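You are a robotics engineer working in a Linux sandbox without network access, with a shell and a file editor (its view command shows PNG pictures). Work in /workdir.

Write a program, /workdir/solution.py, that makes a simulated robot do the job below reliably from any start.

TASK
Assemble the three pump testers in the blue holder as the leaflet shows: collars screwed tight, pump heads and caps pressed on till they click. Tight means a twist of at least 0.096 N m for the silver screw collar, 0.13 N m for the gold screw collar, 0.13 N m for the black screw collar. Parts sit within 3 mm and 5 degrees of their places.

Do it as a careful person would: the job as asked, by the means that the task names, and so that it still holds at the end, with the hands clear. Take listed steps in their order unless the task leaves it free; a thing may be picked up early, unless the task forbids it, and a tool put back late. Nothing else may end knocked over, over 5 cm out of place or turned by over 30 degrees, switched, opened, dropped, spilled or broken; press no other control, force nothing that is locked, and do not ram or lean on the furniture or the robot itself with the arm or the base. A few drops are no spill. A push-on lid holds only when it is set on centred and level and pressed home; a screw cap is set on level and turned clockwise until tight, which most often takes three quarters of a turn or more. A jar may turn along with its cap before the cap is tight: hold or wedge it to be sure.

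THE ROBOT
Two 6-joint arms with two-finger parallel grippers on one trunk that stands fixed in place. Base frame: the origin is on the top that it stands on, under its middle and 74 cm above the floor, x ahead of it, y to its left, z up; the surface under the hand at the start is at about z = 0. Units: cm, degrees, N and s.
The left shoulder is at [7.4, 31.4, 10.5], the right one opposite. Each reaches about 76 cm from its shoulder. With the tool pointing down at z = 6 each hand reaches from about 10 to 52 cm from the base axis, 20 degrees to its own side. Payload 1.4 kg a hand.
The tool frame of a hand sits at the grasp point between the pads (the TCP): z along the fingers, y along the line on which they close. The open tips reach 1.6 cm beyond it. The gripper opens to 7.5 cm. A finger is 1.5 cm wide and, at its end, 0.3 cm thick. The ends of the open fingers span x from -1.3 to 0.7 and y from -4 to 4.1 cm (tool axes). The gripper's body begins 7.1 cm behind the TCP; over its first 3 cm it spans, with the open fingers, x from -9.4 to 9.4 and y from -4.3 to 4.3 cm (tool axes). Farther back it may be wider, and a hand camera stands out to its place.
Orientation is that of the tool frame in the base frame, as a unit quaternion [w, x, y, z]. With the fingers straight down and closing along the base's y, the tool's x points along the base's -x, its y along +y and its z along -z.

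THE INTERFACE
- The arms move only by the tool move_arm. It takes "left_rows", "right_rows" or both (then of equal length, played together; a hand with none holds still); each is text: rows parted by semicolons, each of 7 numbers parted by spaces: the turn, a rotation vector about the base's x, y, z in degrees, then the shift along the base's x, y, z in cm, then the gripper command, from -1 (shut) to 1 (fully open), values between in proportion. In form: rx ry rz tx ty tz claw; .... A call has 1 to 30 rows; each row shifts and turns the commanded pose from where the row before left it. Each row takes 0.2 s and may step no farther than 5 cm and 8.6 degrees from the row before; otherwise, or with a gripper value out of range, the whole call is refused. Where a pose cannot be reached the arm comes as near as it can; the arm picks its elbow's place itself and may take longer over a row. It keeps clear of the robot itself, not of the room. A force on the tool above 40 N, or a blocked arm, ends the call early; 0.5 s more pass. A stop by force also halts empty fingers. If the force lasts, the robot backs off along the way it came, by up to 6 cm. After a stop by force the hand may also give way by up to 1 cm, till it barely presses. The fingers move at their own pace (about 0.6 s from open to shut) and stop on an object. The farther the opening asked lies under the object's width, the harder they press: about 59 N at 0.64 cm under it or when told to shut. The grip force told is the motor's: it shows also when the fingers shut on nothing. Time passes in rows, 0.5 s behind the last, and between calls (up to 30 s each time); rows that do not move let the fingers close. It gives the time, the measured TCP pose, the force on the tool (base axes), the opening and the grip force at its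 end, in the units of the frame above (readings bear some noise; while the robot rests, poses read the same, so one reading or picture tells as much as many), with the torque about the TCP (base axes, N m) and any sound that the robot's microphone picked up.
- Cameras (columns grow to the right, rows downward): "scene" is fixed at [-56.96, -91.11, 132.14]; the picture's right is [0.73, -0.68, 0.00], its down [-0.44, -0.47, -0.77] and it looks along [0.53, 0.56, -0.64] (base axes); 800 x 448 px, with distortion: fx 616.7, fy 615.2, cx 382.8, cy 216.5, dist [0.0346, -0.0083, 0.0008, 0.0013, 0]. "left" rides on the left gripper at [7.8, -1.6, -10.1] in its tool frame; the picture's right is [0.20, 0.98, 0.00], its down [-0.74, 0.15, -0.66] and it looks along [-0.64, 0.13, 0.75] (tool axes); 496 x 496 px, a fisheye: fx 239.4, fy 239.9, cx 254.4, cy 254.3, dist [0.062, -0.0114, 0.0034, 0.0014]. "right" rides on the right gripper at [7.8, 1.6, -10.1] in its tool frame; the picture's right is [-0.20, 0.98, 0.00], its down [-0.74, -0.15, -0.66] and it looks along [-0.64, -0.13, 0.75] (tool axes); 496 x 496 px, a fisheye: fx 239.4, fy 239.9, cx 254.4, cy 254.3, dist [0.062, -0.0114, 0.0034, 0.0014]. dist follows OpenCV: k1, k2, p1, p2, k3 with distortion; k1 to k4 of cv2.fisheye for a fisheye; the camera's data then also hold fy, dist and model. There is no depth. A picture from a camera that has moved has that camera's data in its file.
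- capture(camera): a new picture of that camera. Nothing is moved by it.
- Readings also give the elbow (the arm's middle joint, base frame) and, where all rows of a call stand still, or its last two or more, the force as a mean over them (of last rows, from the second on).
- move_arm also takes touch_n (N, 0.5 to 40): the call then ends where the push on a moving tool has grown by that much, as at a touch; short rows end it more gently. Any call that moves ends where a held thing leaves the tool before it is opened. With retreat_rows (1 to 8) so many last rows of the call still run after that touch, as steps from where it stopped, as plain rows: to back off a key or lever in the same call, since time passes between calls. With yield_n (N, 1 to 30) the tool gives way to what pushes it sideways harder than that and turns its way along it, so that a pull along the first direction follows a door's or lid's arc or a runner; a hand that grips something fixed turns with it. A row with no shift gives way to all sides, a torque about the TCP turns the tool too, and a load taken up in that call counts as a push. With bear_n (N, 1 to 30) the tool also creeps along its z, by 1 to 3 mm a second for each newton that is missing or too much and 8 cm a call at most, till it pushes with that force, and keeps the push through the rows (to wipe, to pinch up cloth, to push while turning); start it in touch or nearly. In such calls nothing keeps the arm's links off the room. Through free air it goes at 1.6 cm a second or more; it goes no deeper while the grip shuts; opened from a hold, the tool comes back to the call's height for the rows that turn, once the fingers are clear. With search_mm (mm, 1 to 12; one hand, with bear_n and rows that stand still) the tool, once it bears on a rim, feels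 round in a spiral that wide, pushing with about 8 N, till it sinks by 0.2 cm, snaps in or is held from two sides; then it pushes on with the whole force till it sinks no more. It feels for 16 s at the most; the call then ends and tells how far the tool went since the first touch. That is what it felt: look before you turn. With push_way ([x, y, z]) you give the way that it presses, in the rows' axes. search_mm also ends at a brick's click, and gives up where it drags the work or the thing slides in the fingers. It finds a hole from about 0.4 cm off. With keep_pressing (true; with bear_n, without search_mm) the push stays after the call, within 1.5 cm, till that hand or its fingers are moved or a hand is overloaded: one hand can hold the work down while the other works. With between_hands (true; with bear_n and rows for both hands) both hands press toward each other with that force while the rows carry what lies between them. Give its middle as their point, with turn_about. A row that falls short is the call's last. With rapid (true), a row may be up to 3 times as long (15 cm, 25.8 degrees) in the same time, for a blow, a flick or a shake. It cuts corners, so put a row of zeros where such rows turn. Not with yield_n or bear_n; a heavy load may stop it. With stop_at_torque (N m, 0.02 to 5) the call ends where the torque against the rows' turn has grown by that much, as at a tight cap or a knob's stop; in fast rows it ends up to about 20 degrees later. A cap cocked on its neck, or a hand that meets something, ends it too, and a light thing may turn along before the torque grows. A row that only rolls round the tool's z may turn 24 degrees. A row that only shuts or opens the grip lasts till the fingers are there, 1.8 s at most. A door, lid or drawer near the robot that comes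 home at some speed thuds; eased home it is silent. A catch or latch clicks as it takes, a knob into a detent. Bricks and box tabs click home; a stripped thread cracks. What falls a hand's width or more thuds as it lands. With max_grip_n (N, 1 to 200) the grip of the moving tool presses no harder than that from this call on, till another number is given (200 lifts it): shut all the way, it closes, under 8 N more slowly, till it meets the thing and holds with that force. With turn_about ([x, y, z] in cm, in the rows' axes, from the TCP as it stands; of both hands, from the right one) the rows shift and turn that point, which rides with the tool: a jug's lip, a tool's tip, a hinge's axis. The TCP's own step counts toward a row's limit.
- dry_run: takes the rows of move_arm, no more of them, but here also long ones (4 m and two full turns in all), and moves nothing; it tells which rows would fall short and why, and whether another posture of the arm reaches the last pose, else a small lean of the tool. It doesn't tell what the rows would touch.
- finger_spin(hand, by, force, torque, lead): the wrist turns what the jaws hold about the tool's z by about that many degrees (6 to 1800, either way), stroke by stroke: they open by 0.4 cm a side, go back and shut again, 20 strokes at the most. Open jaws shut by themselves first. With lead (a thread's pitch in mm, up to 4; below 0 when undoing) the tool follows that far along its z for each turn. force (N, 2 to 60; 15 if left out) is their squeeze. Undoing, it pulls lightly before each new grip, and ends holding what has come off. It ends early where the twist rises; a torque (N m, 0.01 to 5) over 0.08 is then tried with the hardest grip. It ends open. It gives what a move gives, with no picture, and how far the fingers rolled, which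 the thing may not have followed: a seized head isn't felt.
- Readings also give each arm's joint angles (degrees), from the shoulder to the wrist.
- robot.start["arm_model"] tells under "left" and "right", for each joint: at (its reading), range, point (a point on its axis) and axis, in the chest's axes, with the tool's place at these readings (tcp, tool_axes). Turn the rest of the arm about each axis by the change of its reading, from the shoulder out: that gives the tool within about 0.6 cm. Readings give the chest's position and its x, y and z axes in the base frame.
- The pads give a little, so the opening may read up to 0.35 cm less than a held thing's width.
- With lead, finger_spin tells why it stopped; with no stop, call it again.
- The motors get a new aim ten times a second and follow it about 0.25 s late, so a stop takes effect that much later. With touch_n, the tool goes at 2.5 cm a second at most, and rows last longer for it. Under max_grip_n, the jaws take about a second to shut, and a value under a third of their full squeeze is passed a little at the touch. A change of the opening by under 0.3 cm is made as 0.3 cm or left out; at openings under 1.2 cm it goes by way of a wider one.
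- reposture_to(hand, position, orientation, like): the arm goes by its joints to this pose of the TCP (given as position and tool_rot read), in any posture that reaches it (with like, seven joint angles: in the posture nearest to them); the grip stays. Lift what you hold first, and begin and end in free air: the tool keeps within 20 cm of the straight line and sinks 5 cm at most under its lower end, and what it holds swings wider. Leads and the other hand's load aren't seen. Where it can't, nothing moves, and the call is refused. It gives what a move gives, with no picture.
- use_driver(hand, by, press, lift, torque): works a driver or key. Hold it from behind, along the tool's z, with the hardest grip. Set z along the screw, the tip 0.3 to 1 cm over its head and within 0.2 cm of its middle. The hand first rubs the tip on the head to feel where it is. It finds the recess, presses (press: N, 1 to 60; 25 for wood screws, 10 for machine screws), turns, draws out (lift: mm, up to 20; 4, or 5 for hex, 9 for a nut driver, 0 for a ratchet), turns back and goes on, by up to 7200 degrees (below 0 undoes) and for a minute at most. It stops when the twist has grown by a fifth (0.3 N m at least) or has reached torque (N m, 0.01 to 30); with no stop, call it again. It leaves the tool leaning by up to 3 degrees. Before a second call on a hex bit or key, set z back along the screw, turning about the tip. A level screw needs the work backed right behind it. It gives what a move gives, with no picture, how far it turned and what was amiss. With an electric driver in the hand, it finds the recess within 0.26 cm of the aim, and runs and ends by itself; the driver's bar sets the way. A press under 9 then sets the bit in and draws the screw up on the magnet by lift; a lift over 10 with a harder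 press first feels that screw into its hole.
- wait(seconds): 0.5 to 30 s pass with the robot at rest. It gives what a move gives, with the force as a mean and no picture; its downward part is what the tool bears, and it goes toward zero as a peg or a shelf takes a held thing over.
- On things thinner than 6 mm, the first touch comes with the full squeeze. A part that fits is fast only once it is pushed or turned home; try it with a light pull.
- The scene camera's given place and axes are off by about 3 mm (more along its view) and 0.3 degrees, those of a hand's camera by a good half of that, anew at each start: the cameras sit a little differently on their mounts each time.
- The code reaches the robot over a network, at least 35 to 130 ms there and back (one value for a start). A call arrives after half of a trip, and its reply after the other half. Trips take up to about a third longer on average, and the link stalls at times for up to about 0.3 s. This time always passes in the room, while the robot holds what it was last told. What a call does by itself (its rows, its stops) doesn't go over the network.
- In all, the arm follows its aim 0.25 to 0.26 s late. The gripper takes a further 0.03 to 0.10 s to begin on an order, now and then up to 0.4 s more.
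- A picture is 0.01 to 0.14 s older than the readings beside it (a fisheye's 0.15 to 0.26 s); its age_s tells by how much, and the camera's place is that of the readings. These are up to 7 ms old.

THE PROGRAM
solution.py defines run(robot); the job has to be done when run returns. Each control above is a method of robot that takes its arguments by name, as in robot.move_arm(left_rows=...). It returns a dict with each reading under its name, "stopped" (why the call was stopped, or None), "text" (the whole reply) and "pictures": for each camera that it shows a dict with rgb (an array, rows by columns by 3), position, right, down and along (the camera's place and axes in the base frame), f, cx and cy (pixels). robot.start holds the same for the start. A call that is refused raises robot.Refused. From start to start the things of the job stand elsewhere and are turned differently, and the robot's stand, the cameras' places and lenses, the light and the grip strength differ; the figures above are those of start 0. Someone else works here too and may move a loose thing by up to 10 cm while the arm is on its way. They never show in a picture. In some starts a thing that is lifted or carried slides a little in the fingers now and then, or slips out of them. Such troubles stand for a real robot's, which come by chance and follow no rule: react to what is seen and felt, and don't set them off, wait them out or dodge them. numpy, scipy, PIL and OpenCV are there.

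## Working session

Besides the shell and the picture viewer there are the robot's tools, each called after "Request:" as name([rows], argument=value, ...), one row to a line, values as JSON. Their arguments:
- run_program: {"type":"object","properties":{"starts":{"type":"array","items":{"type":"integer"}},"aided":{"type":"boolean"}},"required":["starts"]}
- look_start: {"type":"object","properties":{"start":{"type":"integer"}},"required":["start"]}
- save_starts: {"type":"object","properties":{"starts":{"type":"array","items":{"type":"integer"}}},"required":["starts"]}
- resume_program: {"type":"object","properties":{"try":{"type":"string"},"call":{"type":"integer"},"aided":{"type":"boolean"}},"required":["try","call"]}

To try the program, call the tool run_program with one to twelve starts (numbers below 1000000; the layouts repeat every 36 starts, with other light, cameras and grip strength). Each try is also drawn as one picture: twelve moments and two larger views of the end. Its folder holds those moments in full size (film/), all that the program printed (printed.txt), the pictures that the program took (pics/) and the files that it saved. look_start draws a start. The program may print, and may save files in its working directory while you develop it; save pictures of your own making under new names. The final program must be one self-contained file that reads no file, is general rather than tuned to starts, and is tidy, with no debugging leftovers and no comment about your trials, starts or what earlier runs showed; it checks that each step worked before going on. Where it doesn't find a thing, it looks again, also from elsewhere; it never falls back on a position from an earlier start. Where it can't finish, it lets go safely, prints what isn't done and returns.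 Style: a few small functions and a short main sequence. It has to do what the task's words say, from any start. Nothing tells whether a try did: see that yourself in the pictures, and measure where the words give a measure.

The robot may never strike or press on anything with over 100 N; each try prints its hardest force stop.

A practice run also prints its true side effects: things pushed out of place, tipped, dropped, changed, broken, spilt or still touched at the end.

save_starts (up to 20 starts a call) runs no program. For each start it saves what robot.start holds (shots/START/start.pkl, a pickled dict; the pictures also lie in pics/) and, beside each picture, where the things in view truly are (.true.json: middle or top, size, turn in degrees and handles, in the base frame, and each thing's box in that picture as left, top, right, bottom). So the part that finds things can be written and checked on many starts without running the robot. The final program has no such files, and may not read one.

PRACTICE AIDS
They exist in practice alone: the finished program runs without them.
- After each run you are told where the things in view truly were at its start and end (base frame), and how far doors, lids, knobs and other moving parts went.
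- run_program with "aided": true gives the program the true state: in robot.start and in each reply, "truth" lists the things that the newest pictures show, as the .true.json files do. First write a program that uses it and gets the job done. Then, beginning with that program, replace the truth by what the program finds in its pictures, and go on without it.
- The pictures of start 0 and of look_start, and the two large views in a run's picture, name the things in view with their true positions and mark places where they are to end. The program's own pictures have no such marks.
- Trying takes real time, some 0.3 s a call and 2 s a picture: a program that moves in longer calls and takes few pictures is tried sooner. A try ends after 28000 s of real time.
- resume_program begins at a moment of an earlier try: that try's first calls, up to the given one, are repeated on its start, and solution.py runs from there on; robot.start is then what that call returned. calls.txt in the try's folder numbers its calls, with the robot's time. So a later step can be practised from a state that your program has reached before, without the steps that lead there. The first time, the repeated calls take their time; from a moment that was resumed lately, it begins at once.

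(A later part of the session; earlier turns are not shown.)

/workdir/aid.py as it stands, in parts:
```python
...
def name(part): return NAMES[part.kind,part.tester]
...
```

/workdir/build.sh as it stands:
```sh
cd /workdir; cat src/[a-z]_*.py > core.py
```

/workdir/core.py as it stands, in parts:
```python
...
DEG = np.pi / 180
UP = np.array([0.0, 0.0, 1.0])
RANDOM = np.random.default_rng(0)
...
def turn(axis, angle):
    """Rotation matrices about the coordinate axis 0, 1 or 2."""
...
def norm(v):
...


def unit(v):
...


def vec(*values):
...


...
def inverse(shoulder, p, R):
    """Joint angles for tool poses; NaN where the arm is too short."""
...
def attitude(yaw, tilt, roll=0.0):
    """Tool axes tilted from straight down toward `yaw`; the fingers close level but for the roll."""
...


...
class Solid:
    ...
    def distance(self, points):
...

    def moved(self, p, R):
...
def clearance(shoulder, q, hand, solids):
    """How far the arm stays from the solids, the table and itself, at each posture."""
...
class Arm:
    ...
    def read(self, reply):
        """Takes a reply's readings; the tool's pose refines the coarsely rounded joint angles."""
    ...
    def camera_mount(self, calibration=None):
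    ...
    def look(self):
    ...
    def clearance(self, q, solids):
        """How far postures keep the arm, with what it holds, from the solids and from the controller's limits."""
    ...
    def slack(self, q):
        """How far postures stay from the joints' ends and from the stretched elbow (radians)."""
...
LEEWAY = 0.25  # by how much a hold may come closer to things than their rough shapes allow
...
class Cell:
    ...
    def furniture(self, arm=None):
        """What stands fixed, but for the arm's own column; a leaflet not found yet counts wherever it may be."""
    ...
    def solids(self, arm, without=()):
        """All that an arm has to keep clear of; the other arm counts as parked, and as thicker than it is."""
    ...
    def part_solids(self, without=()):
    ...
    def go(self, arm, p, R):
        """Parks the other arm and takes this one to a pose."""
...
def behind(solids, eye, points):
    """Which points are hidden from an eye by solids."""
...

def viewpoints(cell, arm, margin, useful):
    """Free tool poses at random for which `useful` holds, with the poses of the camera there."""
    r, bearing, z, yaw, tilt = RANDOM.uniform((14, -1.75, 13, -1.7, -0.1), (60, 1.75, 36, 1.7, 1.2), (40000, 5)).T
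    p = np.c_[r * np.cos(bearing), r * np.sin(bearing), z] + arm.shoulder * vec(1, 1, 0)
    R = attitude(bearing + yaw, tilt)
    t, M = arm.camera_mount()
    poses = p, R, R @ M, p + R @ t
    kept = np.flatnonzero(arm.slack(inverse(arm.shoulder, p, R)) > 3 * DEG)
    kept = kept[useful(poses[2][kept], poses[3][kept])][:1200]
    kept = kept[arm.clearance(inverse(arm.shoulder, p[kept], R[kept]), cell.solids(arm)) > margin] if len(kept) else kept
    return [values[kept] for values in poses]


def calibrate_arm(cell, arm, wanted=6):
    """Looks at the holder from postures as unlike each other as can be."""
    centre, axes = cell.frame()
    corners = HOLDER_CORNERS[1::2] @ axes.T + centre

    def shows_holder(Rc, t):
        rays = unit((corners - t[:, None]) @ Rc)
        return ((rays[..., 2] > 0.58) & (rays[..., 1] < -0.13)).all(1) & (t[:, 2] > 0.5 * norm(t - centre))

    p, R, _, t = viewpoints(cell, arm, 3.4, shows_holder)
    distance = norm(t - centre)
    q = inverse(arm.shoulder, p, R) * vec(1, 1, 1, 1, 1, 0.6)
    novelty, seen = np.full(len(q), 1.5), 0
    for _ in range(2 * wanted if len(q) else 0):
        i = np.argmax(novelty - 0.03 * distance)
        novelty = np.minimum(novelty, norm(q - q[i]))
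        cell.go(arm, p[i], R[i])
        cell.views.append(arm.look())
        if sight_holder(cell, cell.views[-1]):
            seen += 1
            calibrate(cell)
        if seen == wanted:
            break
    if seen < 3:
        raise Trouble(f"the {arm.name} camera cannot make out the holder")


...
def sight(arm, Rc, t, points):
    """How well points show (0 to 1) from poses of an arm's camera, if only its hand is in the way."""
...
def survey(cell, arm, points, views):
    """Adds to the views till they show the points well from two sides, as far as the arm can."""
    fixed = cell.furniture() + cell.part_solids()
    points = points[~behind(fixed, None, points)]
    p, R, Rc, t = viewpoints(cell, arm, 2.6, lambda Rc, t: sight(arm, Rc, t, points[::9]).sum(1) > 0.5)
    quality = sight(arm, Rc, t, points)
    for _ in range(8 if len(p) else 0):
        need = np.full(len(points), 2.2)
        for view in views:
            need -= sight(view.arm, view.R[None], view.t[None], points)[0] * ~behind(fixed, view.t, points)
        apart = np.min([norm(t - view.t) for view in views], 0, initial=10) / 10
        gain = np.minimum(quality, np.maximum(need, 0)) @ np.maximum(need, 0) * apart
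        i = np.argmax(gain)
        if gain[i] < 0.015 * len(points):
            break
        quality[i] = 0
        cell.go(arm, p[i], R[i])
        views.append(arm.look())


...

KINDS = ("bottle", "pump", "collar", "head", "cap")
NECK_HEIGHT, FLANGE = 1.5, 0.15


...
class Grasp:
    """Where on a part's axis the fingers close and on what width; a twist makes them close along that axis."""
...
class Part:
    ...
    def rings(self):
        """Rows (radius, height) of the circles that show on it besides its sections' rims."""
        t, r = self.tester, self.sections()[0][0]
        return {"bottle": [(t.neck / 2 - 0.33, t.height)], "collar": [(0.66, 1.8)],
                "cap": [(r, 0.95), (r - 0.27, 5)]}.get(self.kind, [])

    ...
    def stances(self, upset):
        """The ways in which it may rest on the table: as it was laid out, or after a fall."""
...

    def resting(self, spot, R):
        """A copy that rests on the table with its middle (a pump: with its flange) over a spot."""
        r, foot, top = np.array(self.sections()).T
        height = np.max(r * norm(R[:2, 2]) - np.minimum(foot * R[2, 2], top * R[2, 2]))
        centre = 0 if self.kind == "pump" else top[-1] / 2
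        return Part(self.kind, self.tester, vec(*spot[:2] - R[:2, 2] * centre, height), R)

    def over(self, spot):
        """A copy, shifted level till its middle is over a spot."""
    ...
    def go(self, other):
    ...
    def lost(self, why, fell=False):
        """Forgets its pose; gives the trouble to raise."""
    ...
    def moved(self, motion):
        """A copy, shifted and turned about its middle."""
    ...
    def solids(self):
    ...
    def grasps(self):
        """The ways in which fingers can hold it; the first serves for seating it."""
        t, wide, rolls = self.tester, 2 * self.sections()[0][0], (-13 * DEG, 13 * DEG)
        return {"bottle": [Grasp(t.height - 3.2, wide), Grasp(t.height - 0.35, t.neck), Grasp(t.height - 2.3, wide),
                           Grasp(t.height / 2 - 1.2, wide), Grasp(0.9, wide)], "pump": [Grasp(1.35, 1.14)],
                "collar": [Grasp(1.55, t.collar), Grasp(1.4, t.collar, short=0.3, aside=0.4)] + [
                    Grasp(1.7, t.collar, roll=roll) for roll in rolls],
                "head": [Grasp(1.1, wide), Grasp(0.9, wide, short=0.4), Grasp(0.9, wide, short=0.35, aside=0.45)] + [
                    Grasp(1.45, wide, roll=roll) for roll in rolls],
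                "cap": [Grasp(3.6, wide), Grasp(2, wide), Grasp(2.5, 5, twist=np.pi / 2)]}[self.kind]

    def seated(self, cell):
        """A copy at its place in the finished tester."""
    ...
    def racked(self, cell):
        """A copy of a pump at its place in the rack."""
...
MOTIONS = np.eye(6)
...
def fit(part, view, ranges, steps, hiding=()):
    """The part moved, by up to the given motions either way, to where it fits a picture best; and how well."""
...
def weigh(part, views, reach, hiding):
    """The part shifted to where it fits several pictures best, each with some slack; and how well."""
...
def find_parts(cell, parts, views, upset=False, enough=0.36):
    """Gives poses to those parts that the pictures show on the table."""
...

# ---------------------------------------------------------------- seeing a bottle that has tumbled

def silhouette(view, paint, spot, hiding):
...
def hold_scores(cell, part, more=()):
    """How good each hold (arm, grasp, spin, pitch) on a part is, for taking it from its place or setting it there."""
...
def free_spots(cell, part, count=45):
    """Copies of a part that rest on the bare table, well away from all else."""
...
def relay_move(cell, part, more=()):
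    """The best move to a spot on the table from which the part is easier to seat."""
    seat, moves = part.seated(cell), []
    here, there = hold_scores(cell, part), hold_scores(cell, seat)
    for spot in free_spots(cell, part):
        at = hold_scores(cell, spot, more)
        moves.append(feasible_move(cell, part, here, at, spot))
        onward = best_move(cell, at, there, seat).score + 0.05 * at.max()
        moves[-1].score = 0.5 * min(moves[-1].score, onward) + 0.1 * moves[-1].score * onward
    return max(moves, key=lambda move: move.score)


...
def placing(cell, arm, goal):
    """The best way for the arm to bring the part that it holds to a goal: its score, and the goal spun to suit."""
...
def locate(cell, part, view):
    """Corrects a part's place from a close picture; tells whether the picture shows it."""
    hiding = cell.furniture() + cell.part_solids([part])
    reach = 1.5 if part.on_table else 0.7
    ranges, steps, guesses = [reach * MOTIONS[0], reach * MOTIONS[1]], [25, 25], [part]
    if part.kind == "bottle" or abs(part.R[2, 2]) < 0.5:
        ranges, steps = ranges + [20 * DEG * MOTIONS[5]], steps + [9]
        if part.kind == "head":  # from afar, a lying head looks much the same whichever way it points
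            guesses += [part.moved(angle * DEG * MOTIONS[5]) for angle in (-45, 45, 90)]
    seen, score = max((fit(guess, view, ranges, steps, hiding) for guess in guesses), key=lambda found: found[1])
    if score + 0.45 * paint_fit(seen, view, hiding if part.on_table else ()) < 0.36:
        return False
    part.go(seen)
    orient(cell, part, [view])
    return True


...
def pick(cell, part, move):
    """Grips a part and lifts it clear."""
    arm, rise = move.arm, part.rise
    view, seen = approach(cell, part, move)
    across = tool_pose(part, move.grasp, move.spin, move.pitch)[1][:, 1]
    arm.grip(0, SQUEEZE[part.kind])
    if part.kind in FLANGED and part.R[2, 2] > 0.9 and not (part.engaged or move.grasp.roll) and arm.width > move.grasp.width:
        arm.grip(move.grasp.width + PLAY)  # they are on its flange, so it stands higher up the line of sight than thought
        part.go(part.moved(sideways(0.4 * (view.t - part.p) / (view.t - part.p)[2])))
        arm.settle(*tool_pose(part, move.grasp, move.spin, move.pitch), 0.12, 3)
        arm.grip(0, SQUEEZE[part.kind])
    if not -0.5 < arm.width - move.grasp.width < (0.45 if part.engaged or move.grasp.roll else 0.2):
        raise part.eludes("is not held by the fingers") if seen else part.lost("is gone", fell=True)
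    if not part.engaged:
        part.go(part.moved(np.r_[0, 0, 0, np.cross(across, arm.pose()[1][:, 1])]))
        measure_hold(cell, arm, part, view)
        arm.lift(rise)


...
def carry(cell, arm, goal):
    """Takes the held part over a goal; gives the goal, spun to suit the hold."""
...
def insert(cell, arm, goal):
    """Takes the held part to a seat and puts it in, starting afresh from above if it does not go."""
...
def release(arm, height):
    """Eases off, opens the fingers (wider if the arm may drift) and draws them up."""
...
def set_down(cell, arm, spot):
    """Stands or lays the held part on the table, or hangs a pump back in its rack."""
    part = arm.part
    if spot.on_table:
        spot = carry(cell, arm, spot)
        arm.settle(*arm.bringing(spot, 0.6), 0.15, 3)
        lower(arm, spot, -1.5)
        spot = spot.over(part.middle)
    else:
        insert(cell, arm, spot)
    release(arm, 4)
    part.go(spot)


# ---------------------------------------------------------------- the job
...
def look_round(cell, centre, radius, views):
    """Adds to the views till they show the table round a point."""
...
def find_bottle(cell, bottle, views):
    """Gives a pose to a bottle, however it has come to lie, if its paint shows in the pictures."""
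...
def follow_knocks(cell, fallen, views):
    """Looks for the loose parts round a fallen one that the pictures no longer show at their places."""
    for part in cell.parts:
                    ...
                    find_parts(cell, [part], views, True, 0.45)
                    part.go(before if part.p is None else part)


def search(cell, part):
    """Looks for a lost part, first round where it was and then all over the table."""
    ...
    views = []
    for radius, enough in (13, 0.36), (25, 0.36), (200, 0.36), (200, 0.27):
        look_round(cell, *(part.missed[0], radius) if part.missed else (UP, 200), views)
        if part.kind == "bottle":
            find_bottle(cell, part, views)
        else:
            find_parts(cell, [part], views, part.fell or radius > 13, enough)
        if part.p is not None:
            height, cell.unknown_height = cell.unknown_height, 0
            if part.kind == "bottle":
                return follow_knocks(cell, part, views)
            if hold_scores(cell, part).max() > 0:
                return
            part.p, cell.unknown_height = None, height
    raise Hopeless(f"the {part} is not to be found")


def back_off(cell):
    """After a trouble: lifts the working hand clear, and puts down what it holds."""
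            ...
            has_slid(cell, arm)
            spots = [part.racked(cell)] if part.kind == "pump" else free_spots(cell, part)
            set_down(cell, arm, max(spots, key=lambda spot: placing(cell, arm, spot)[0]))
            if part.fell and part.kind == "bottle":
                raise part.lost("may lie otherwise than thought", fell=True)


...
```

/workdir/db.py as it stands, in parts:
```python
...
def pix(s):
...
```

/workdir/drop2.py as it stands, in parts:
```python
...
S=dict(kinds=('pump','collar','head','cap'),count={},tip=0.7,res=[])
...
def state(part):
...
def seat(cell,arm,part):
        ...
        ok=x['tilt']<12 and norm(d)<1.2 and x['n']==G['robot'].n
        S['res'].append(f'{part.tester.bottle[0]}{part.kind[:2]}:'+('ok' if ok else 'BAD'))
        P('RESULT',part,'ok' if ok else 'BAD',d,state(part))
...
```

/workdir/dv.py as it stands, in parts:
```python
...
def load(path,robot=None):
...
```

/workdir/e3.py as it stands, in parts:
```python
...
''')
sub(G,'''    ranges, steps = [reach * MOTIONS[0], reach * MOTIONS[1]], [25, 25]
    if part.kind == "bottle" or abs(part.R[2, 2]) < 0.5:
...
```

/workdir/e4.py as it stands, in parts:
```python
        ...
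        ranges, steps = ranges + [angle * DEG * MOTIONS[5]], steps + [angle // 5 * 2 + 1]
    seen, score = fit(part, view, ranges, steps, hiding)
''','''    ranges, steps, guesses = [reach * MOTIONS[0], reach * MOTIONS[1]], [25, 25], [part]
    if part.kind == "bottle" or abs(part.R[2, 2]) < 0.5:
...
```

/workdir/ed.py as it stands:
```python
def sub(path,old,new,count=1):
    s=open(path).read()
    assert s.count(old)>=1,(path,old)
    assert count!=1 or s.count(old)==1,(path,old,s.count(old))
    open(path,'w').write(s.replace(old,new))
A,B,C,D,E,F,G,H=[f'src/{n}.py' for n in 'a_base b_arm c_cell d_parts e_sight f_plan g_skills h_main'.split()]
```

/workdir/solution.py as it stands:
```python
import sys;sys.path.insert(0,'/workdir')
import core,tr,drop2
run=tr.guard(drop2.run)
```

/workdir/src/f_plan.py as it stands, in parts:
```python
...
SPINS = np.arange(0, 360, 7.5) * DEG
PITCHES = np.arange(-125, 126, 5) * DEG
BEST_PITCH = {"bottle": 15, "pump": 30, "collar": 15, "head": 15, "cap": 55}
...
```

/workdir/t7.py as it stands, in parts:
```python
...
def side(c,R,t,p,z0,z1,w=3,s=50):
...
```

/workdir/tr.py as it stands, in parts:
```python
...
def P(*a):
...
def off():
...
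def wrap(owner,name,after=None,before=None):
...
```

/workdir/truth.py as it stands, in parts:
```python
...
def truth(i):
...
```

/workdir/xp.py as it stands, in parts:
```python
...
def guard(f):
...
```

```bash
cd /workdir && PYTHONPATH=/workdir python - <<'E'
from ed import *
sub(D,'''        return {"bottle": [(t.neck / 2 - 0.33, t.height)], "collar": [(0.66, 1.8)],
                "cap": [(r, 0.95), (r - 0.27, 5)]}.get(self.kind, [])''','''        return {"bottle": [(t.neck / 2 - 0.33, t.height)], "pump": [], "collar": [(0.66, 1.8), (t.neck / 2 + 0.05, 0)],
                "head": [(SOCKET, 0)], "cap": [(r, 0.95), (r - 0.27, 5)]}[self.kind]''')
sub(D,"NECK_HEIGHT, FLANGE = 1.5, 0.15","NECK_HEIGHT, FLANGE, SOCKET = 1.5, 0.15, 0.28")
E
sh build.sh; cat > x4.py <<'E'
from eps import *
import pickle,time
cases=pickle.load(open('x3.pkl','rb')); run=None
def each(cases):
    run=None
    for k in cases:
        if k['run']!=run: run=k['run']; S=db.load(run)
        cell=S[k['g']]['cell']; part=next(p for p in cell.parts if str(p)==k['name'])
        near=[pix(S[i]) for i in k['idx']]
        for i in k['idx']: S[i]['v'].arm=cell.arms[S[i]['arm']=='right']
        known=cell.furniture()+cell.part_solids([part]); hiding=[s for s in known if s.distance(k['c']+UP)<4]
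        yield k,cell,part,near,hiding
        for v in near: v.rgb=v.field=None
if __name__=='__main__':
  for k,cell,part,near,hiding in each(cases):
    st=part.stances(True); sc=np.array([weigh(part.resting(k['c'],R),near,0.75,hiding)[1] for R in st])
    cls=np.array([sc[18],sc[:18].max(),sc[19]]); t=round(k['tilt']/90); j=sc[:18].argmax()
    m=cls[t]-np.delete(cls,t).max()
    if t or m<0.04: print(k['run'][-3:],k['name'],k['tilt'],k['yaw'],k['d'],cls,'dir',j*20,'opp %.2f'%sc[(j+9)%18],'margin %.2f'%m,'WRONG'*int(m<0))
E
python x4.py
```

```text
182 foundation collar 99 36.0 [22, 29, 29, 29] [0.51 0.67 0.5 ] dir 100 opp 0.50 margin 0.15 
182 cleanser collar 99 57.0 [33, 34, 36] [0.64 0.77 0.53] dir 340 opp 0.64 margin 0.13 
182 cleanser collar 99 50.0 [26, 26, 32, 45, 35] [0.45 0.61 0.41] dir 320 opp 0.37 margin 0.16 
182 foundation head 180 3.0 [19, 24, 24, 27, 27] [0.86 0.67 0.88] dir 340 opp 0.62 margin 0.03 
182 foundation head 180 3.0 [23, 26, 28, 30, 32] [0.84 0.66 0.87] dir 40 opp 0.64 margin 0.02 
182 cleanser head 90 73.0 [25, 26, 26, 26, 33] [0.79 0.81 0.67] dir 340 opp 0.80 margin 0.02 
182 foundation head 180 3.0 [23, 24, 24, 25, 29] [0.87 0.63 0.89] dir 20 opp 0.60 margin 0.02 
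182 cleanser head 90 -50.0 [23, 25, 26, 28, 28] [0.73 0.7  0.62] dir 220 opp 0.69 margin -0.03 WRONG
183 foundation collar 0 45.0 [25, 28, 31] [0.63 0.44 0.65] dir 280 opp 0.38 margin -0.01 WRONG
183 serum head 180 -101.0 [25, 31, 31, 30] [0.68 0.48 0.63] dir 60 opp 0.36 margin -0.05 WRONG
183 serum head 180 21.0 [30, 32, 33] [0.63 0.38 0.53] dir 80 opp 0.33 margin -0.11 WRONG
183 cleanser head 90 -62.0 [25, 27, 30] [0.67 0.67 0.58] dir 200 opp 0.66 margin 0.00 
185 serum head 90 -64.0 [24, 30, 37, 45] [0.51 0.52 0.37] dir 220 opp 0.49 margin 0.00 
185 cleanser head 0 109.0 [33, 37, 43] [0.78 0.79 0.68] dir 240 opp 0.67 margin -0.00 WRONG
185 foundation head 180 48.0 [24, 25, 26] [0.67 0.54 0.75] dir 220 opp 0.51 margin 0.08 
185 serum head 90 46.0 [29, 50, 57] [0.49 0.52 0.42] dir 300 opp 0.52 margin 0.03 
185 serum head 90 46.0 [33, 37, 52] [0.53 0.6  0.36] dir 140 opp 0.50 margin 0.07 
186 foundation head 0 51.0 [37, 42, 51] [0.8  0.78 0.73] dir 260 opp 0.64 margin 0.02 
187 serum collar 180 -90.0 [20, 22, 25, 27, 28] [0.48 0.42 0.65] dir 320 opp 0.38 margin 0.16 
187 foundation collar 180 -56.0 [23, 24, 24, 26, 28] [0.59 0.41 0.75] dir 300 opp 0.38 margin 0.16 
187 serum collar 180 -90.0 [18, 22, 22, 25, 27] [0.48 0.43 0.62] dir 320 opp 0.38 margin 0.15 
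187 cleanser collar 180 106.0 [24, 28, 29, 32, 36] [0.42 0.33 0.58] dir 260 opp 0.31 margin 0.16 
187 serum collar 180 -90.0 [30, 37, 38, 48] [0.49 0.46 0.58] dir 320 opp 0.39 margin 0.09 
187 foundation collar 180 -56.0 [25, 27, 28, 29, 31] [0.57 0.44 0.71] dir 280 opp 0.39 margin 0.14 
187 foundation collar 180 -56.0 [26, 30, 30, 36] [0.62 0.47 0.69] dir 280 opp 0.43 margin 0.08 
187 cleanser collar 180 106.0 [26, 35, 40, 45] [0.59 0.48 0.66] dir 300 opp 0.38 margin 0.08 
187 serum head 0 -11.0 [31, 33, 38, 38, 51] [0.36 0.33 0.33] dir 260 opp 0.29 margin 0.03 
187 foundation head 90 -52.0 [25, 25, 25, 32, 31] [0.6  0.67 0.5 ] dir 220 opp 0.66 margin 0.07 
187 cleanser head 0 -59.0 [36, 39, 48] [0.74 0.82 0.68] dir 280 opp 0.69 margin -0.08 WRONG
```

```bash
cd /workdir && PYTHONPATH=/workdir python - <<'E'
from ed import *
sub(C,'''def viewpoints(cell, arm, margin, useful):
    """Free tool poses at random for which `useful` holds, with the poses of the camera there."""
    r, bearing, z, yaw, tilt = RANDOM.uniform((14, -1.75, 13, -1.7, -0.1), (60, 1.75, 36, 1.7, 1.2), (40000, 5)).T
    p = np.c_[r * np.cos(bearing), r * np.sin(bearing), z] + arm.shoulder * vec(1, 1, 0)
    R = attitude(bearing + yaw, tilt)
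    t, M = arm.camera_mount()
    poses = p, R, R @ M, p + R @ t
    kept = np.flatnonzero(arm.slack(inverse(arm.shoulder, p, R)) > 3 * DEG)
    kept = kept[useful(poses[2][kept], poses[3][kept])][:1200]
    kept = kept[arm.clearance(inverse(arm.shoulder, p[kept], R[kept]), cell.solids(arm)) > margin] if len(kept) else kept
    return [values[kept] for values in poses]
''','''def poses_all_over(arm):
    """Tool poses at random above the table round an arm."""
    r, bearing, z, yaw, tilt = RANDOM.uniform((14, -1.75, 13, -1.7, -0.1), (60, 1.75, 36, 1.7, 1.2), (40000, 5)).T
    return np.c_[r * np.cos(bearing), r * np.sin(bearing), z] + arm.shoulder * vec(1, 1, 0), attitude(bearing + yaw, tilt)


def poses_near(spot):
    """Tool poses at random just above a spot."""
    x, y, z, yaw, tilt = RANDOM.uniform((-9, -9, 3, 0, -0.8), (9, 9, 10, 2 * np.pi, 0.8), (20000, 5)).T
    return spot + np.c_[x, y, z], attitude(yaw, tilt)


def viewpoints(cell, arm, p, R, margin, useful):
    """Those tool poses that are free and for which `useful` holds, with the poses of the camera there."""
    t, M = arm.camera_mount()
    poses = p, R, R @ M, p + R @ t
    kept = np.flatnonzero(arm.slack(inverse(arm.shoulder, p, R)) > 3 * DEG)
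    kept = kept[useful(poses[2][kept], poses[3][kept])][:1200]
    kept = kept[arm.clearance(inverse(arm.shoulder, p[kept], R[kept]), cell.solids(arm)) > margin] if len(kept) else kept
    return [values[kept] for values in poses]
''')
sub(C,"viewpoints(cell, arm, 3.4, shows_holder)","viewpoints(cell, arm, *poses_all_over(arm), 3.4, shows_holder)")
sub(C,"viewpoints(cell, arm, 2.6, lambda","viewpoints(cell, arm, *poses_all_over(arm), 2.6, lambda")
open(C,'a').write('''

def close_ups(cell, spot, wanted=4):
    """Pictures of a spot on the table from close by, from sides as unlike as can be."""
    views = []
    for arm in sorted(cell.arms, key=lambda arm: abs(norm(arm.shoulder - spot) - 28)):
        p, R, _, t = viewpoints(cell, arm, *poses_near(spot), 2.2, lambda Rc, t: sight(arm, Rc, t, spot[None])[:, 0] > 0.6)
        worth = 2 - 0.06 * norm(t - spot) - 9 * behind(cell.furniture(), spot, t)
        while len(views) < wanted and len(p):
            apart = np.min([np.full(len(p), 1.0)] + [norm(unit(t - spot) - unit(view.t - spot)) for view in views], 0)
            i = np.argmax(gain := apart * worth)
            if gain[i] < 0.4:
                break
            worth[i] = 0
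            cell.go(arm, p[i], R[i])
            views.append(arm.look())
    return views
''')
sub(F,"PITCHES = np.arange(-125, 126, 5) * DEG","PITCHES = np.arange(-170, 171, 5) * DEG")
sub(D,'''                "collar": [Grasp(1.55, t.collar), Grasp(1.4, t.collar, short=0.3, aside=0.4)] + [''','''                "collar": [Grasp(1.55, t.collar), Grasp(1.4, t.collar, short=0.3, aside=0.4), Grasp(0.3, wide)] + [''')
E
grep -n "def free_spots" -A13 src/f_plan.py
```

```text
119:def free_spots(cell, part, count=45):
120-    """Copies of a part that rest on the bare table, well away from all else."""
121-    spots = RANDOM.uniform((16, cell.holder[1] - 45, 1), (40, cell.holder[1] + 45, 1), (60 * count, 3))
122-    room = np.min([solid.distance(spots) for solid in cell.furniture() + cell.part_solids([part])], 0)
123-    nearest = max([np.eye(3), part.lying, turn(1, np.pi)], key=lambda R: -abs(R[2, 2] - part.R[2, 2]))
124-    stances = [nearest, nearest, np.eye(3)] + [part.lying] * int(part.R[2, 2] < -0.5 or part.kind == "cap")
125-    if part.toppled or part.kind == "pump":
126-        stances = [np.eye(3), part.lying, turn(0, np.pi / 2)] if part.toppled else [part.lying]
127-    spots = spots[np.argsort(-np.minimum(room, 7.5), kind="stable")][:count]
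128-    return [part.resting(spot, turn(2, RANDOM.uniform(0, 2 * np.pi)) @ stances[k % len(stances)]).over(spot)
129-            for k, spot in enumerate(spots)]
130-
131-
132-def direct_move(cell, part):
```

```bash
cd /workdir && PYTHONPATH=/workdir python - <<'E'
from ed import *
s=open(F).read(); i=s.index('def free_spots'); j=s.index('def direct_move')
s=s[:i]+'''def free_spots(cell, part, stances, count=45):
    """Copies of a part that rest on the bare table, well away from all else."""
    spots = RANDOM.uniform((16, cell.holder[1] - 45, 1), (40, cell.holder[1] + 45, 1), (60 * count, 3))
    room = np.min([solid.distance(spots) for solid in cell.furniture() + cell.part_solids([part])], 0)
    spots = spots[np.argsort(-np.minimum(room, 7.5), kind="stable")][:count]
    return [part.resting(spot, turn(2, RANDOM.uniform(0, 2 * np.pi)) @ stances[k % len(stances)]).over(spot)
            for k, spot in enumerate(spots)]


'''+s[j:]
open(F,'w').write(s)
sub(F,"for spot in free_spots(cell, part):","for spot in free_spots(cell, part, part.next_stances()):")
sub(D,'''    def resting(self, spot, R):''','''    def next_stances(self):
        """The ways in which it may be set down. Let go at a slant, a small part tips onto its foot or its side."""
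        upright = np.eye(3)
        nearest = min([upright, self.lying, turn(1, np.pi)], key=lambda R: abs(R[2, 2] - self.R[2, 2]))
        if self.kind in SMALL and self.fell:
            return [nearest, *turn(1, vec(22, 22 if self.R[2, 2] > -0.5 else 112) * DEG)]
        if self.toppled:
            return [upright, self.lying, turn(0, np.pi / 2)]
        return {"pump": [self.lying], "cap": [nearest, nearest, upright, self.lying]}.get(self.kind, [upright])

    def resting(self, spot, R):''')
sub(D,'''KINDS = ("bottle", "pump", "collar", "head", "cap")
''','''KINDS = ("bottle", "pump", "collar", "head", "cap")
SMALL = ("collar", "head")
''')
sub(G,'''        if part.kind == "head":  # from afar, a lying head looks much the same whichever way it points
            guesses += [part.moved(angle * DEG * MOTIONS[5]) for angle in (-45, 45, 90)]
    seen, score = max((fit(guess, view, ranges, steps, hiding) for guess in guesses), key=lambda found: found[1])
''','''    seen, score = fit(part, view, ranges, steps, hiding)
''')
sub(G,"ranges, steps, guesses = [reach * MOTIONS[0], reach * MOTIONS[1]], [25, 25], [part]","ranges, steps = [reach * MOTIONS[0], reach * MOTIONS[1]], [25, 25]")
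sub(G,'''    if not -0.5 < arm.width - move.grasp.width < (0.45 if part.engaged or move.grasp.roll else 0.2):''','''    on_flange = part.engaged or move.grasp.roll or part.kind == "collar" and part.R[2, 2] < 0.9
    if not -0.5 < arm.width - move.grasp.width < (0.45 if on_flange else 0.2):''')
sub(G,'''    release(arm, 4)
    part.go(spot)''','''    release(arm, 4)
    part.go(spot)
    if part.kind in SMALL and part.fell and not examine(cell, part):
        raise part.lost("has rolled away", fell=True)''')
sub(E,'''# ---------------------------------------------------------------- seeing a bottle that has tumbled
''','''def examine(cell, part):
    """Settles from close by how a small part has come to lie; tells whether it shows there at all."""
    spot, hiding = part.middle, cell.furniture() + cell.part_solids([part])
    part.go(part.resting(spot, np.eye(3)))
    views = close_ups(cell, spot)
    hiding = [solid for solid in hiding if solid.distance(spot) < 12]
    found = [close_fit(part.resting(spot, R), views, hiding) for R in part.stances(upset=True) if views]
    guess, score = max(found, key=lambda entry: entry[1], default=(part, 1))
    part.go(guess)
    part.fell = True
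    return score > 0.3


def close_fit(part, views, hiding):
    part = weigh(part, views, 1.5, hiding)[0]
    fits = [fit(part, view, 0.4 * MOTIONS[:2], (9, 9), hiding) for view in views]
    return part.over(np.mean([seen.middle for seen, _ in fits], 0)), np.mean([score for _, score in fits])


# ---------------------------------------------------------------- seeing a bottle that has tumbled
''')
sub(H,'''                    part.go(before if part.p is None else part)
''','''                    part.go(before if part.p is None else part)
                if part.kind in SMALL and not examine(cell, part):
                    part.p = None
''')
sub(H,'''        look_round(cell, *(part.missed[0], radius) if part.missed else (UP, 200), views)
        if part.kind == "bottle":
            find_bottle(cell, part, views)
        else:
            find_parts(cell, [part], views, part.fell or radius > 13, enough)
        if part.p is not None:
            height, cell.unknown_height = cell.unknown_height, 0
            if part.kind == "bottle":
                return follow_knocks(cell, part, views)
            if hold_scores(cell, part).max() > 0:
                return
            part.p, cell.unknown_height = None, height
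''','''        look_round(cell, *(part.missed[0], radius) if part.missed else (UP, 200), views)
        upset = part.fell or radius > 13
        if part.kind == "bottle":
            find_bottle(cell, part, views)
        else:
            find_parts(cell, [part], views, upset, enough)
        if part.p is not None:
            height, cell.unknown_height = cell.unknown_height, 0
            if part.kind == "bottle":
                return follow_knocks(cell, part, views)
            if examine(cell, part) if part.kind in SMALL and upset else hold_scores(cell, part).max() > 0:
                return
            part.missed += (part.middle,) * bool(part.missed)
            part.p, cell.unknown_height = None, height
''')
sub(H,'''def back_off(cell):''','''def resting_place(cell, arm, part):
    """Where to put down a held part: a pump in its rack, others on the table; at any slant if there is no other way."""
    usual = [part.racked(cell)] if part.kind == "pump" else free_spots(cell, part, part.next_stances())
    for spots in usual, free_spots(cell, part, turn(1, np.arange(0, 181, 15) * DEG), 90):
        scores = [placing(cell, arm, spot)[0] for spot in spots]
        if max(scores) > 0:
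            break
        part.fell = True
    return spots[np.argmax(scores)]


def back_off(cell):''')
sub(H,'''            spots = [part.racked(cell)] if part.kind == "pump" else free_spots(cell, part)
            set_down(cell, arm, max(spots, key=lambda spot: placing(cell, arm, spot)[0]))
            if part.fell and part.kind == "bottle":
''','''            set_down(cell, arm, resting_place(cell, arm, part))
            if part.fell and part.kind not in SMALL and part.on_table:
''')
E
sh build.sh; python -c "import core"; cat > drop3.py <<'E'
"""dev harness: small parts only, always tilted"""
import drop2,core,tr
from drop2 import *
S.update(kinds=('collar','head'),tip=1.0)
def seat(cell,arm,part):
    if not part.engaged:
        carry(cell,arm,part.seated(cell)); arm.look()
        x=G['robot'].truth[aid.name(part)]; d=np.array(x['centre'])-tr.off()-part.middle
        ok=x['tilt']<12 and norm(d)<1.2 and x['n']==G['robot'].n
        S['res'].append(f'{part.tester.bottle[0]}{part.kind[:2]}:'+('ok' if ok else 'BAD'))
        P('RESULT',part,'ok' if ok else 'BAD',d,state(part))
        part.done=True; part.fell=False
        set_down(cell,arm,resting_place(cell,arm,part))
    part.done,cell.leeway=True,LEEWAY
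core.seat=seat
tr.wrap(core,'examine',before=lambda c,cell,part:G.update(part=cell.parts.index(part)),after=lambda c,r,cell,part:P('EXAMINED',c,r,part,part.middle,part.R[:,2],state(part)))
E
cat > small_solution.py <<'E'
import sys;sys.path.insert(0,'/workdir')
import core,tr,drop3
run=tr.guard(drop3.run)
E
cp small_solution.py solution.py; grep -n "free_spots" *.py | grep -v "^core\|^final" | head
```

```text
drop2.py:34:        spots=[part.racked(cell)] if part.kind=='pump' else free_spots(cell,part)
```

```bash
cd /workdir && PYTHONPATH=/workdir python - <<'E'
from ed import *
sub(H,'if part.fell and part.kind not in SMALL and part.on_table:','if part.fell and part.kind == "bottle":')
E
sh build.sh
```

```text
(no output)
```

Request:
run_program(starts=[188,189,190], aided=true)

```text
start 188: the program ran to its end; ended at 2303 s after 1259 calls; force stops 0; side effects: none; picture: runs/054_start188/film.png
truly, at the start (base frame, cm): serum tester bottle middle [23.7, -30.2, 4.1], turned 106.0 degrees; short dip tube pump middle [38.0, 23.0, 8.5], turned -90.0 degrees; foundation tester bottle middle [24.4, -15.4, 4.6], turned 154.0 degrees; medium dip tube pump middle [38.0, 35.0, 8.0], turned -90.0 degrees; cleanser tester bottle middle [16.4, -46.8, 5.3], turned 94.0 degrees; long dip tube pump middle [38.0, 29.0, 7.3], turned -90.0 degrees; silver screw collar middle [19.0, -36.6, 0.9], turned 144.0 degrees; silver pump head middle [13.8, 33.4, 0.8], turned 65.0 degrees; silver rimmed cap middle [21.6, 14.8, 1.4], turned -132.0 degrees; gold screw collar middle [40.0, -10.9, 0.9], turned 102.0 degrees; gold pump head middle [13.1, 21.5, 0.8], turned 108.0 degrees; gold rimmed cap middle [14.9, 0.9, 1.6], turned -13.0 degrees; black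 screw collar middle [15.9, -11.7, 0.9], turned -18.0 degrees; black pump head middle [23.4, 32.3, 0.8], turned -111.0 degrees; black rimmed cap middle [31.9, -39.1, 1.8], turned 144.0 degrees; tester leaflet middle [54.1, -23.4, 13.3], turned -90.0 degrees
truly, at the end (base frame, cm): serum tester bottle middle [23.7, -30.2, 4.1], turned 106.0 degrees; short dip tube pump middle [38.0, 23.0, 8.5], turned -90.0 degrees; foundation tester bottle middle [24.4, -15.4, 4.6], turned 154.0 degrees; cleanser tester bottle middle [16.4, -46.8, 5.3], turned 94.0 degrees; long dip tube pump middle [38.0, 29.0, 7.3], turned -90.0 degrees; silver screw collar middle [33.7, -26.1, 0.9], turned -20.0 degrees; gold pump head middle [18.2, -7.9, 0.8], turned 38.0 degrees; gold rimmed cap middle [14.9, 0.9, 1.6], turned -13.0 degrees; black screw collar middle [-3.5, -5.9, 1.5], turned -84.0 degrees; black pump head middle [18.2, 24.0, 0.8], turned -103.0 degrees; black rimmed cap middle [32.2, -40.3, 1.8], turned -124.0 degrees; carton leaflet middle [50.6, 21.0, 13.3], turned 90.0 degrees; tester leaflet middle [54.1, -23.4, 13.3], turned -90.0 degrees
truly, parts that move: brown shipping carton back top flap turns from 90 (shut) to 0 (open) degrees: 0 at the start, 0 to 0 on the way, 0 at the end; brown shipping carton front top flap turns from 90 (shut) to 0 (open) degrees: 0 at the start, 0 to 0 on the way, 0 at the end; brown shipping carton left top flap turns from 90 (shut) to 0 (open) degrees: 0 at the start, 0 to 0 on the way, 0 at the end; brown shipping carton left wall turns from 90 (shut) to 0 (open) degrees: 2 at the start, 2 to 2 on the way, 2 at the end
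[1259 2303] Not done: serum bottle, foundation bottle, cleanser bottle, serum pump, foundation pump, cleanser pump, serum cap, foundation cap, cleanser cap
[1259 2303] sco:ok fco:ok cco:GIVE she:ok fhe:ok che:ok
[1259 2303] cpu 918

start 189: the program ran to its end; ended at 1707 s after 990 calls; force stops 0; side effects: none; picture: runs/054_start189/film.png
truly, at the start (base frame, cm): short dip tube pump middle [38.0, 13.0, 8.5], turned -90.0 degrees; foundation tester bottle middle [26.5, -46.6, 4.6], turned 152.0 degrees; medium dip tube pump middle [38.0, 25.0, 8.0], turned -90.0 degrees; cleanser tester bottle middle [17.6, -46.5, 5.3], turned 108.0 degrees; long dip tube pump middle [38.0, 19.0, 7.3], turned -90.0 degrees; silver pump head middle [27.1, 14.5, 0.8], turned -18.0 degrees; silver rimmed cap middle [16.9, 11.5, 1.4], turned -151.0 degrees; gold screw collar middle [15.3, -2.0, 0.9], turned 89.0 degrees; gold pump head middle [23.9, -1.3, 0.8], turned -164.0 degrees; gold rimmed cap middle [20.4, 21.1, 1.6], turned 70.0 degrees; black screw collar middle [39.3, -60.6, 0.9], turned -62.0 degrees; black pump head middle [30.5, 15.7, 0.8], turned 180.0 degrees; black rimmed cap middle [39.1, -28.2, 1.8], turned -28.0 degrees; tester leaflet middle [54.1, -33.2, 13.3], turned -88.0 degrees; carton leaflet middle [50.6, 11.0, 13.3], turned 90.0 degrees; brown shipping carton left top flap middle [70.5, -23.5, 0.8], turned to 0.0 degrees (shut 90.0, open 0.0)
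truly, at the end (base frame, cm): serum tester bottle middle [14.3, -22.7, 4.1], turned 138.0 degrees; short dip tube pump middle [38.0, 13.0, 8.5], turned -90.0 degrees; foundation tester bottle middle [26.5, -46.6, 4.6], turned 152.0 degrees; medium dip tube pump middle [38.0, 25.0, 8.0], turned -90.0 degrees; cleanser tester bottle middle [17.6, -46.5, 5.3], turned 108.0 degrees; long dip tube pump middle [38.0, 19.0, 7.3], turned -90.0 degrees; silver screw collar middle [36.8, -37.7, 0.9], turned -95.0 degrees; silver pump head middle [27.9, 30.4, 0.8], turned 19.0 degrees; silver rimmed cap middle [16.9, 11.5, 1.4], turned -151.0 degrees; gold screw collar middle [17.7, -7.4, 0.9], turned 150.0 degrees; gold pump head middle [28.1, -35.2, 0.8], turned -137.0 degrees; gold rimmed cap middle [20.4, 21.1, 1.6], turned 70.0 degrees; black screw collar middle [37.1, -47.5, 0.9], turned 120.0 degrees; black pump head middle [19.6, -36.6, 0.8], turned 64.0 degrees; black rimmed cap middle [39.1, -28.2, 1.8], turned -28.0 degrees; tester leaflet middle [54.4, -32.9, 13.3], turned -87.0 degrees
truly, parts that move: brown shipping carton left top flap turns from 90 (shut) to 0 (open) degrees: 0 at the start, 0 to 0 on the way, 0 at the end; brown shipping carton back top flap turns from 90 (shut) to 0 (open) degrees: 0 at the start, 0 to 0 on the way, 0 at the end; brown shipping carton front top flap turns from 90 (shut) to 0 (open) degrees: 0 at the start, 0 to 0 on the way, 0 at the end
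[990 1707] Not done: serum bottle, foundation bottle, cleanser bottle, serum pump, foundation pump, cleanser pump, serum cap, foundation cap, cleanser cap
[990 1707] sco:ok fco:ok cco:ok she:ok fhe:ok che:ok
[990 1707] cpu 515

start 190: the program ran to its end; ended at 1858 s after 1049 calls; force stops 0; side effects: none; picture: runs/054_start190/film.png
truly, at the start (base frame, cm): serum tester bottle middle [24.1, -26.4, 4.1], turned -158.0 degrees; short dip tube pump middle [38.0, 33.0, 8.5], turned -90.0 degrees; foundation tester bottle middle [9.6, -9.5, 4.6], turned 66.0 degrees; medium dip tube pump middle [38.0, 45.0, 8.0], turned -90.0 degrees; cleanser tester bottle middle [32.4, -36.8, 5.3], turned 13.0 degrees; long dip tube pump middle [38.0, 39.0, 7.3], turned -90.0 degrees; silver screw collar middle [17.6, 2.5, 0.9], turned -120.0 degrees; silver pump head middle [16.4, 15.8, 0.8], turned 91.0 degrees; silver rimmed cap middle [18.5, 36.5, 1.4], turned -140.0 degrees; gold screw collar middle [32.9, -16.0, 0.9], turned 7.0 degrees; gold pump head middle [12.5, 22.6, 0.8], turned -165.0 degrees; gold rimmed cap middle [9.2, 3.5, 1.6], turned 76.0 degrees; black screw collar middle [19.1, -3.2, 0.9], turned -174.0 degrees; black pump head middle [29.6, 42.7, 0.8], turned -31.0 degrees; black rimmed cap middle [24.0, 6.2, 1.8], turned 70.0 degrees; tester leaflet middle [54.7, -14.1, 13.3], turned -88.0 degrees
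truly, at the end (base frame, cm): serum tester bottle middle [24.1, -26.4, 4.1], turned -158.0 degrees; short dip tube pump middle [38.0, 33.0, 8.5], turned -90.0 degrees; foundation tester bottle middle [9.6, -9.5, 4.6], turned 66.0 degrees; medium dip tube pump middle [38.0, 45.0, 8.0], turned -90.0 degrees; cleanser tester bottle middle [32.4, -36.8, 5.3], turned 13.0 degrees; long dip tube pump middle [38.0, 39.0, 7.3], turned -90.0 degrees; silver screw collar middle [26.9, 31.6, 0.9], turned -155.0 degrees; silver pump head middle [17.9, -3.0, 0.8], turned -74.0 degrees; silver rimmed cap middle [18.5, 36.5, 1.4], turned -140.0 degrees; gold screw collar middle [21.0, -12.4, 0.9], turned 115.0 degrees; gold pump head middle [17.1, 14.9, 0.8], turned -118.0 degrees; black screw collar middle [27.8, 51.4, 0.9], turned -164.0 degrees; black pump head middle [37.3, -18.5, 0.8], turned -73.0 degrees; black rimmed cap middle [24.0, 6.2, 1.8], turned 70.0 degrees; carton leaflet middle [50.6, 31.0, 13.3], turned 90.0 degrees
[1049 1858] Not done: serum bottle, foundation bottle, cleanser bottle, serum pump, foundation pump, cleanser pump, serum cap, foundation cap, cleanser cap
[1049 1858] sco:ok fco:ok cco:ok she:ok fhe:ok che:ok
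[1049 1858] cpu 583
```

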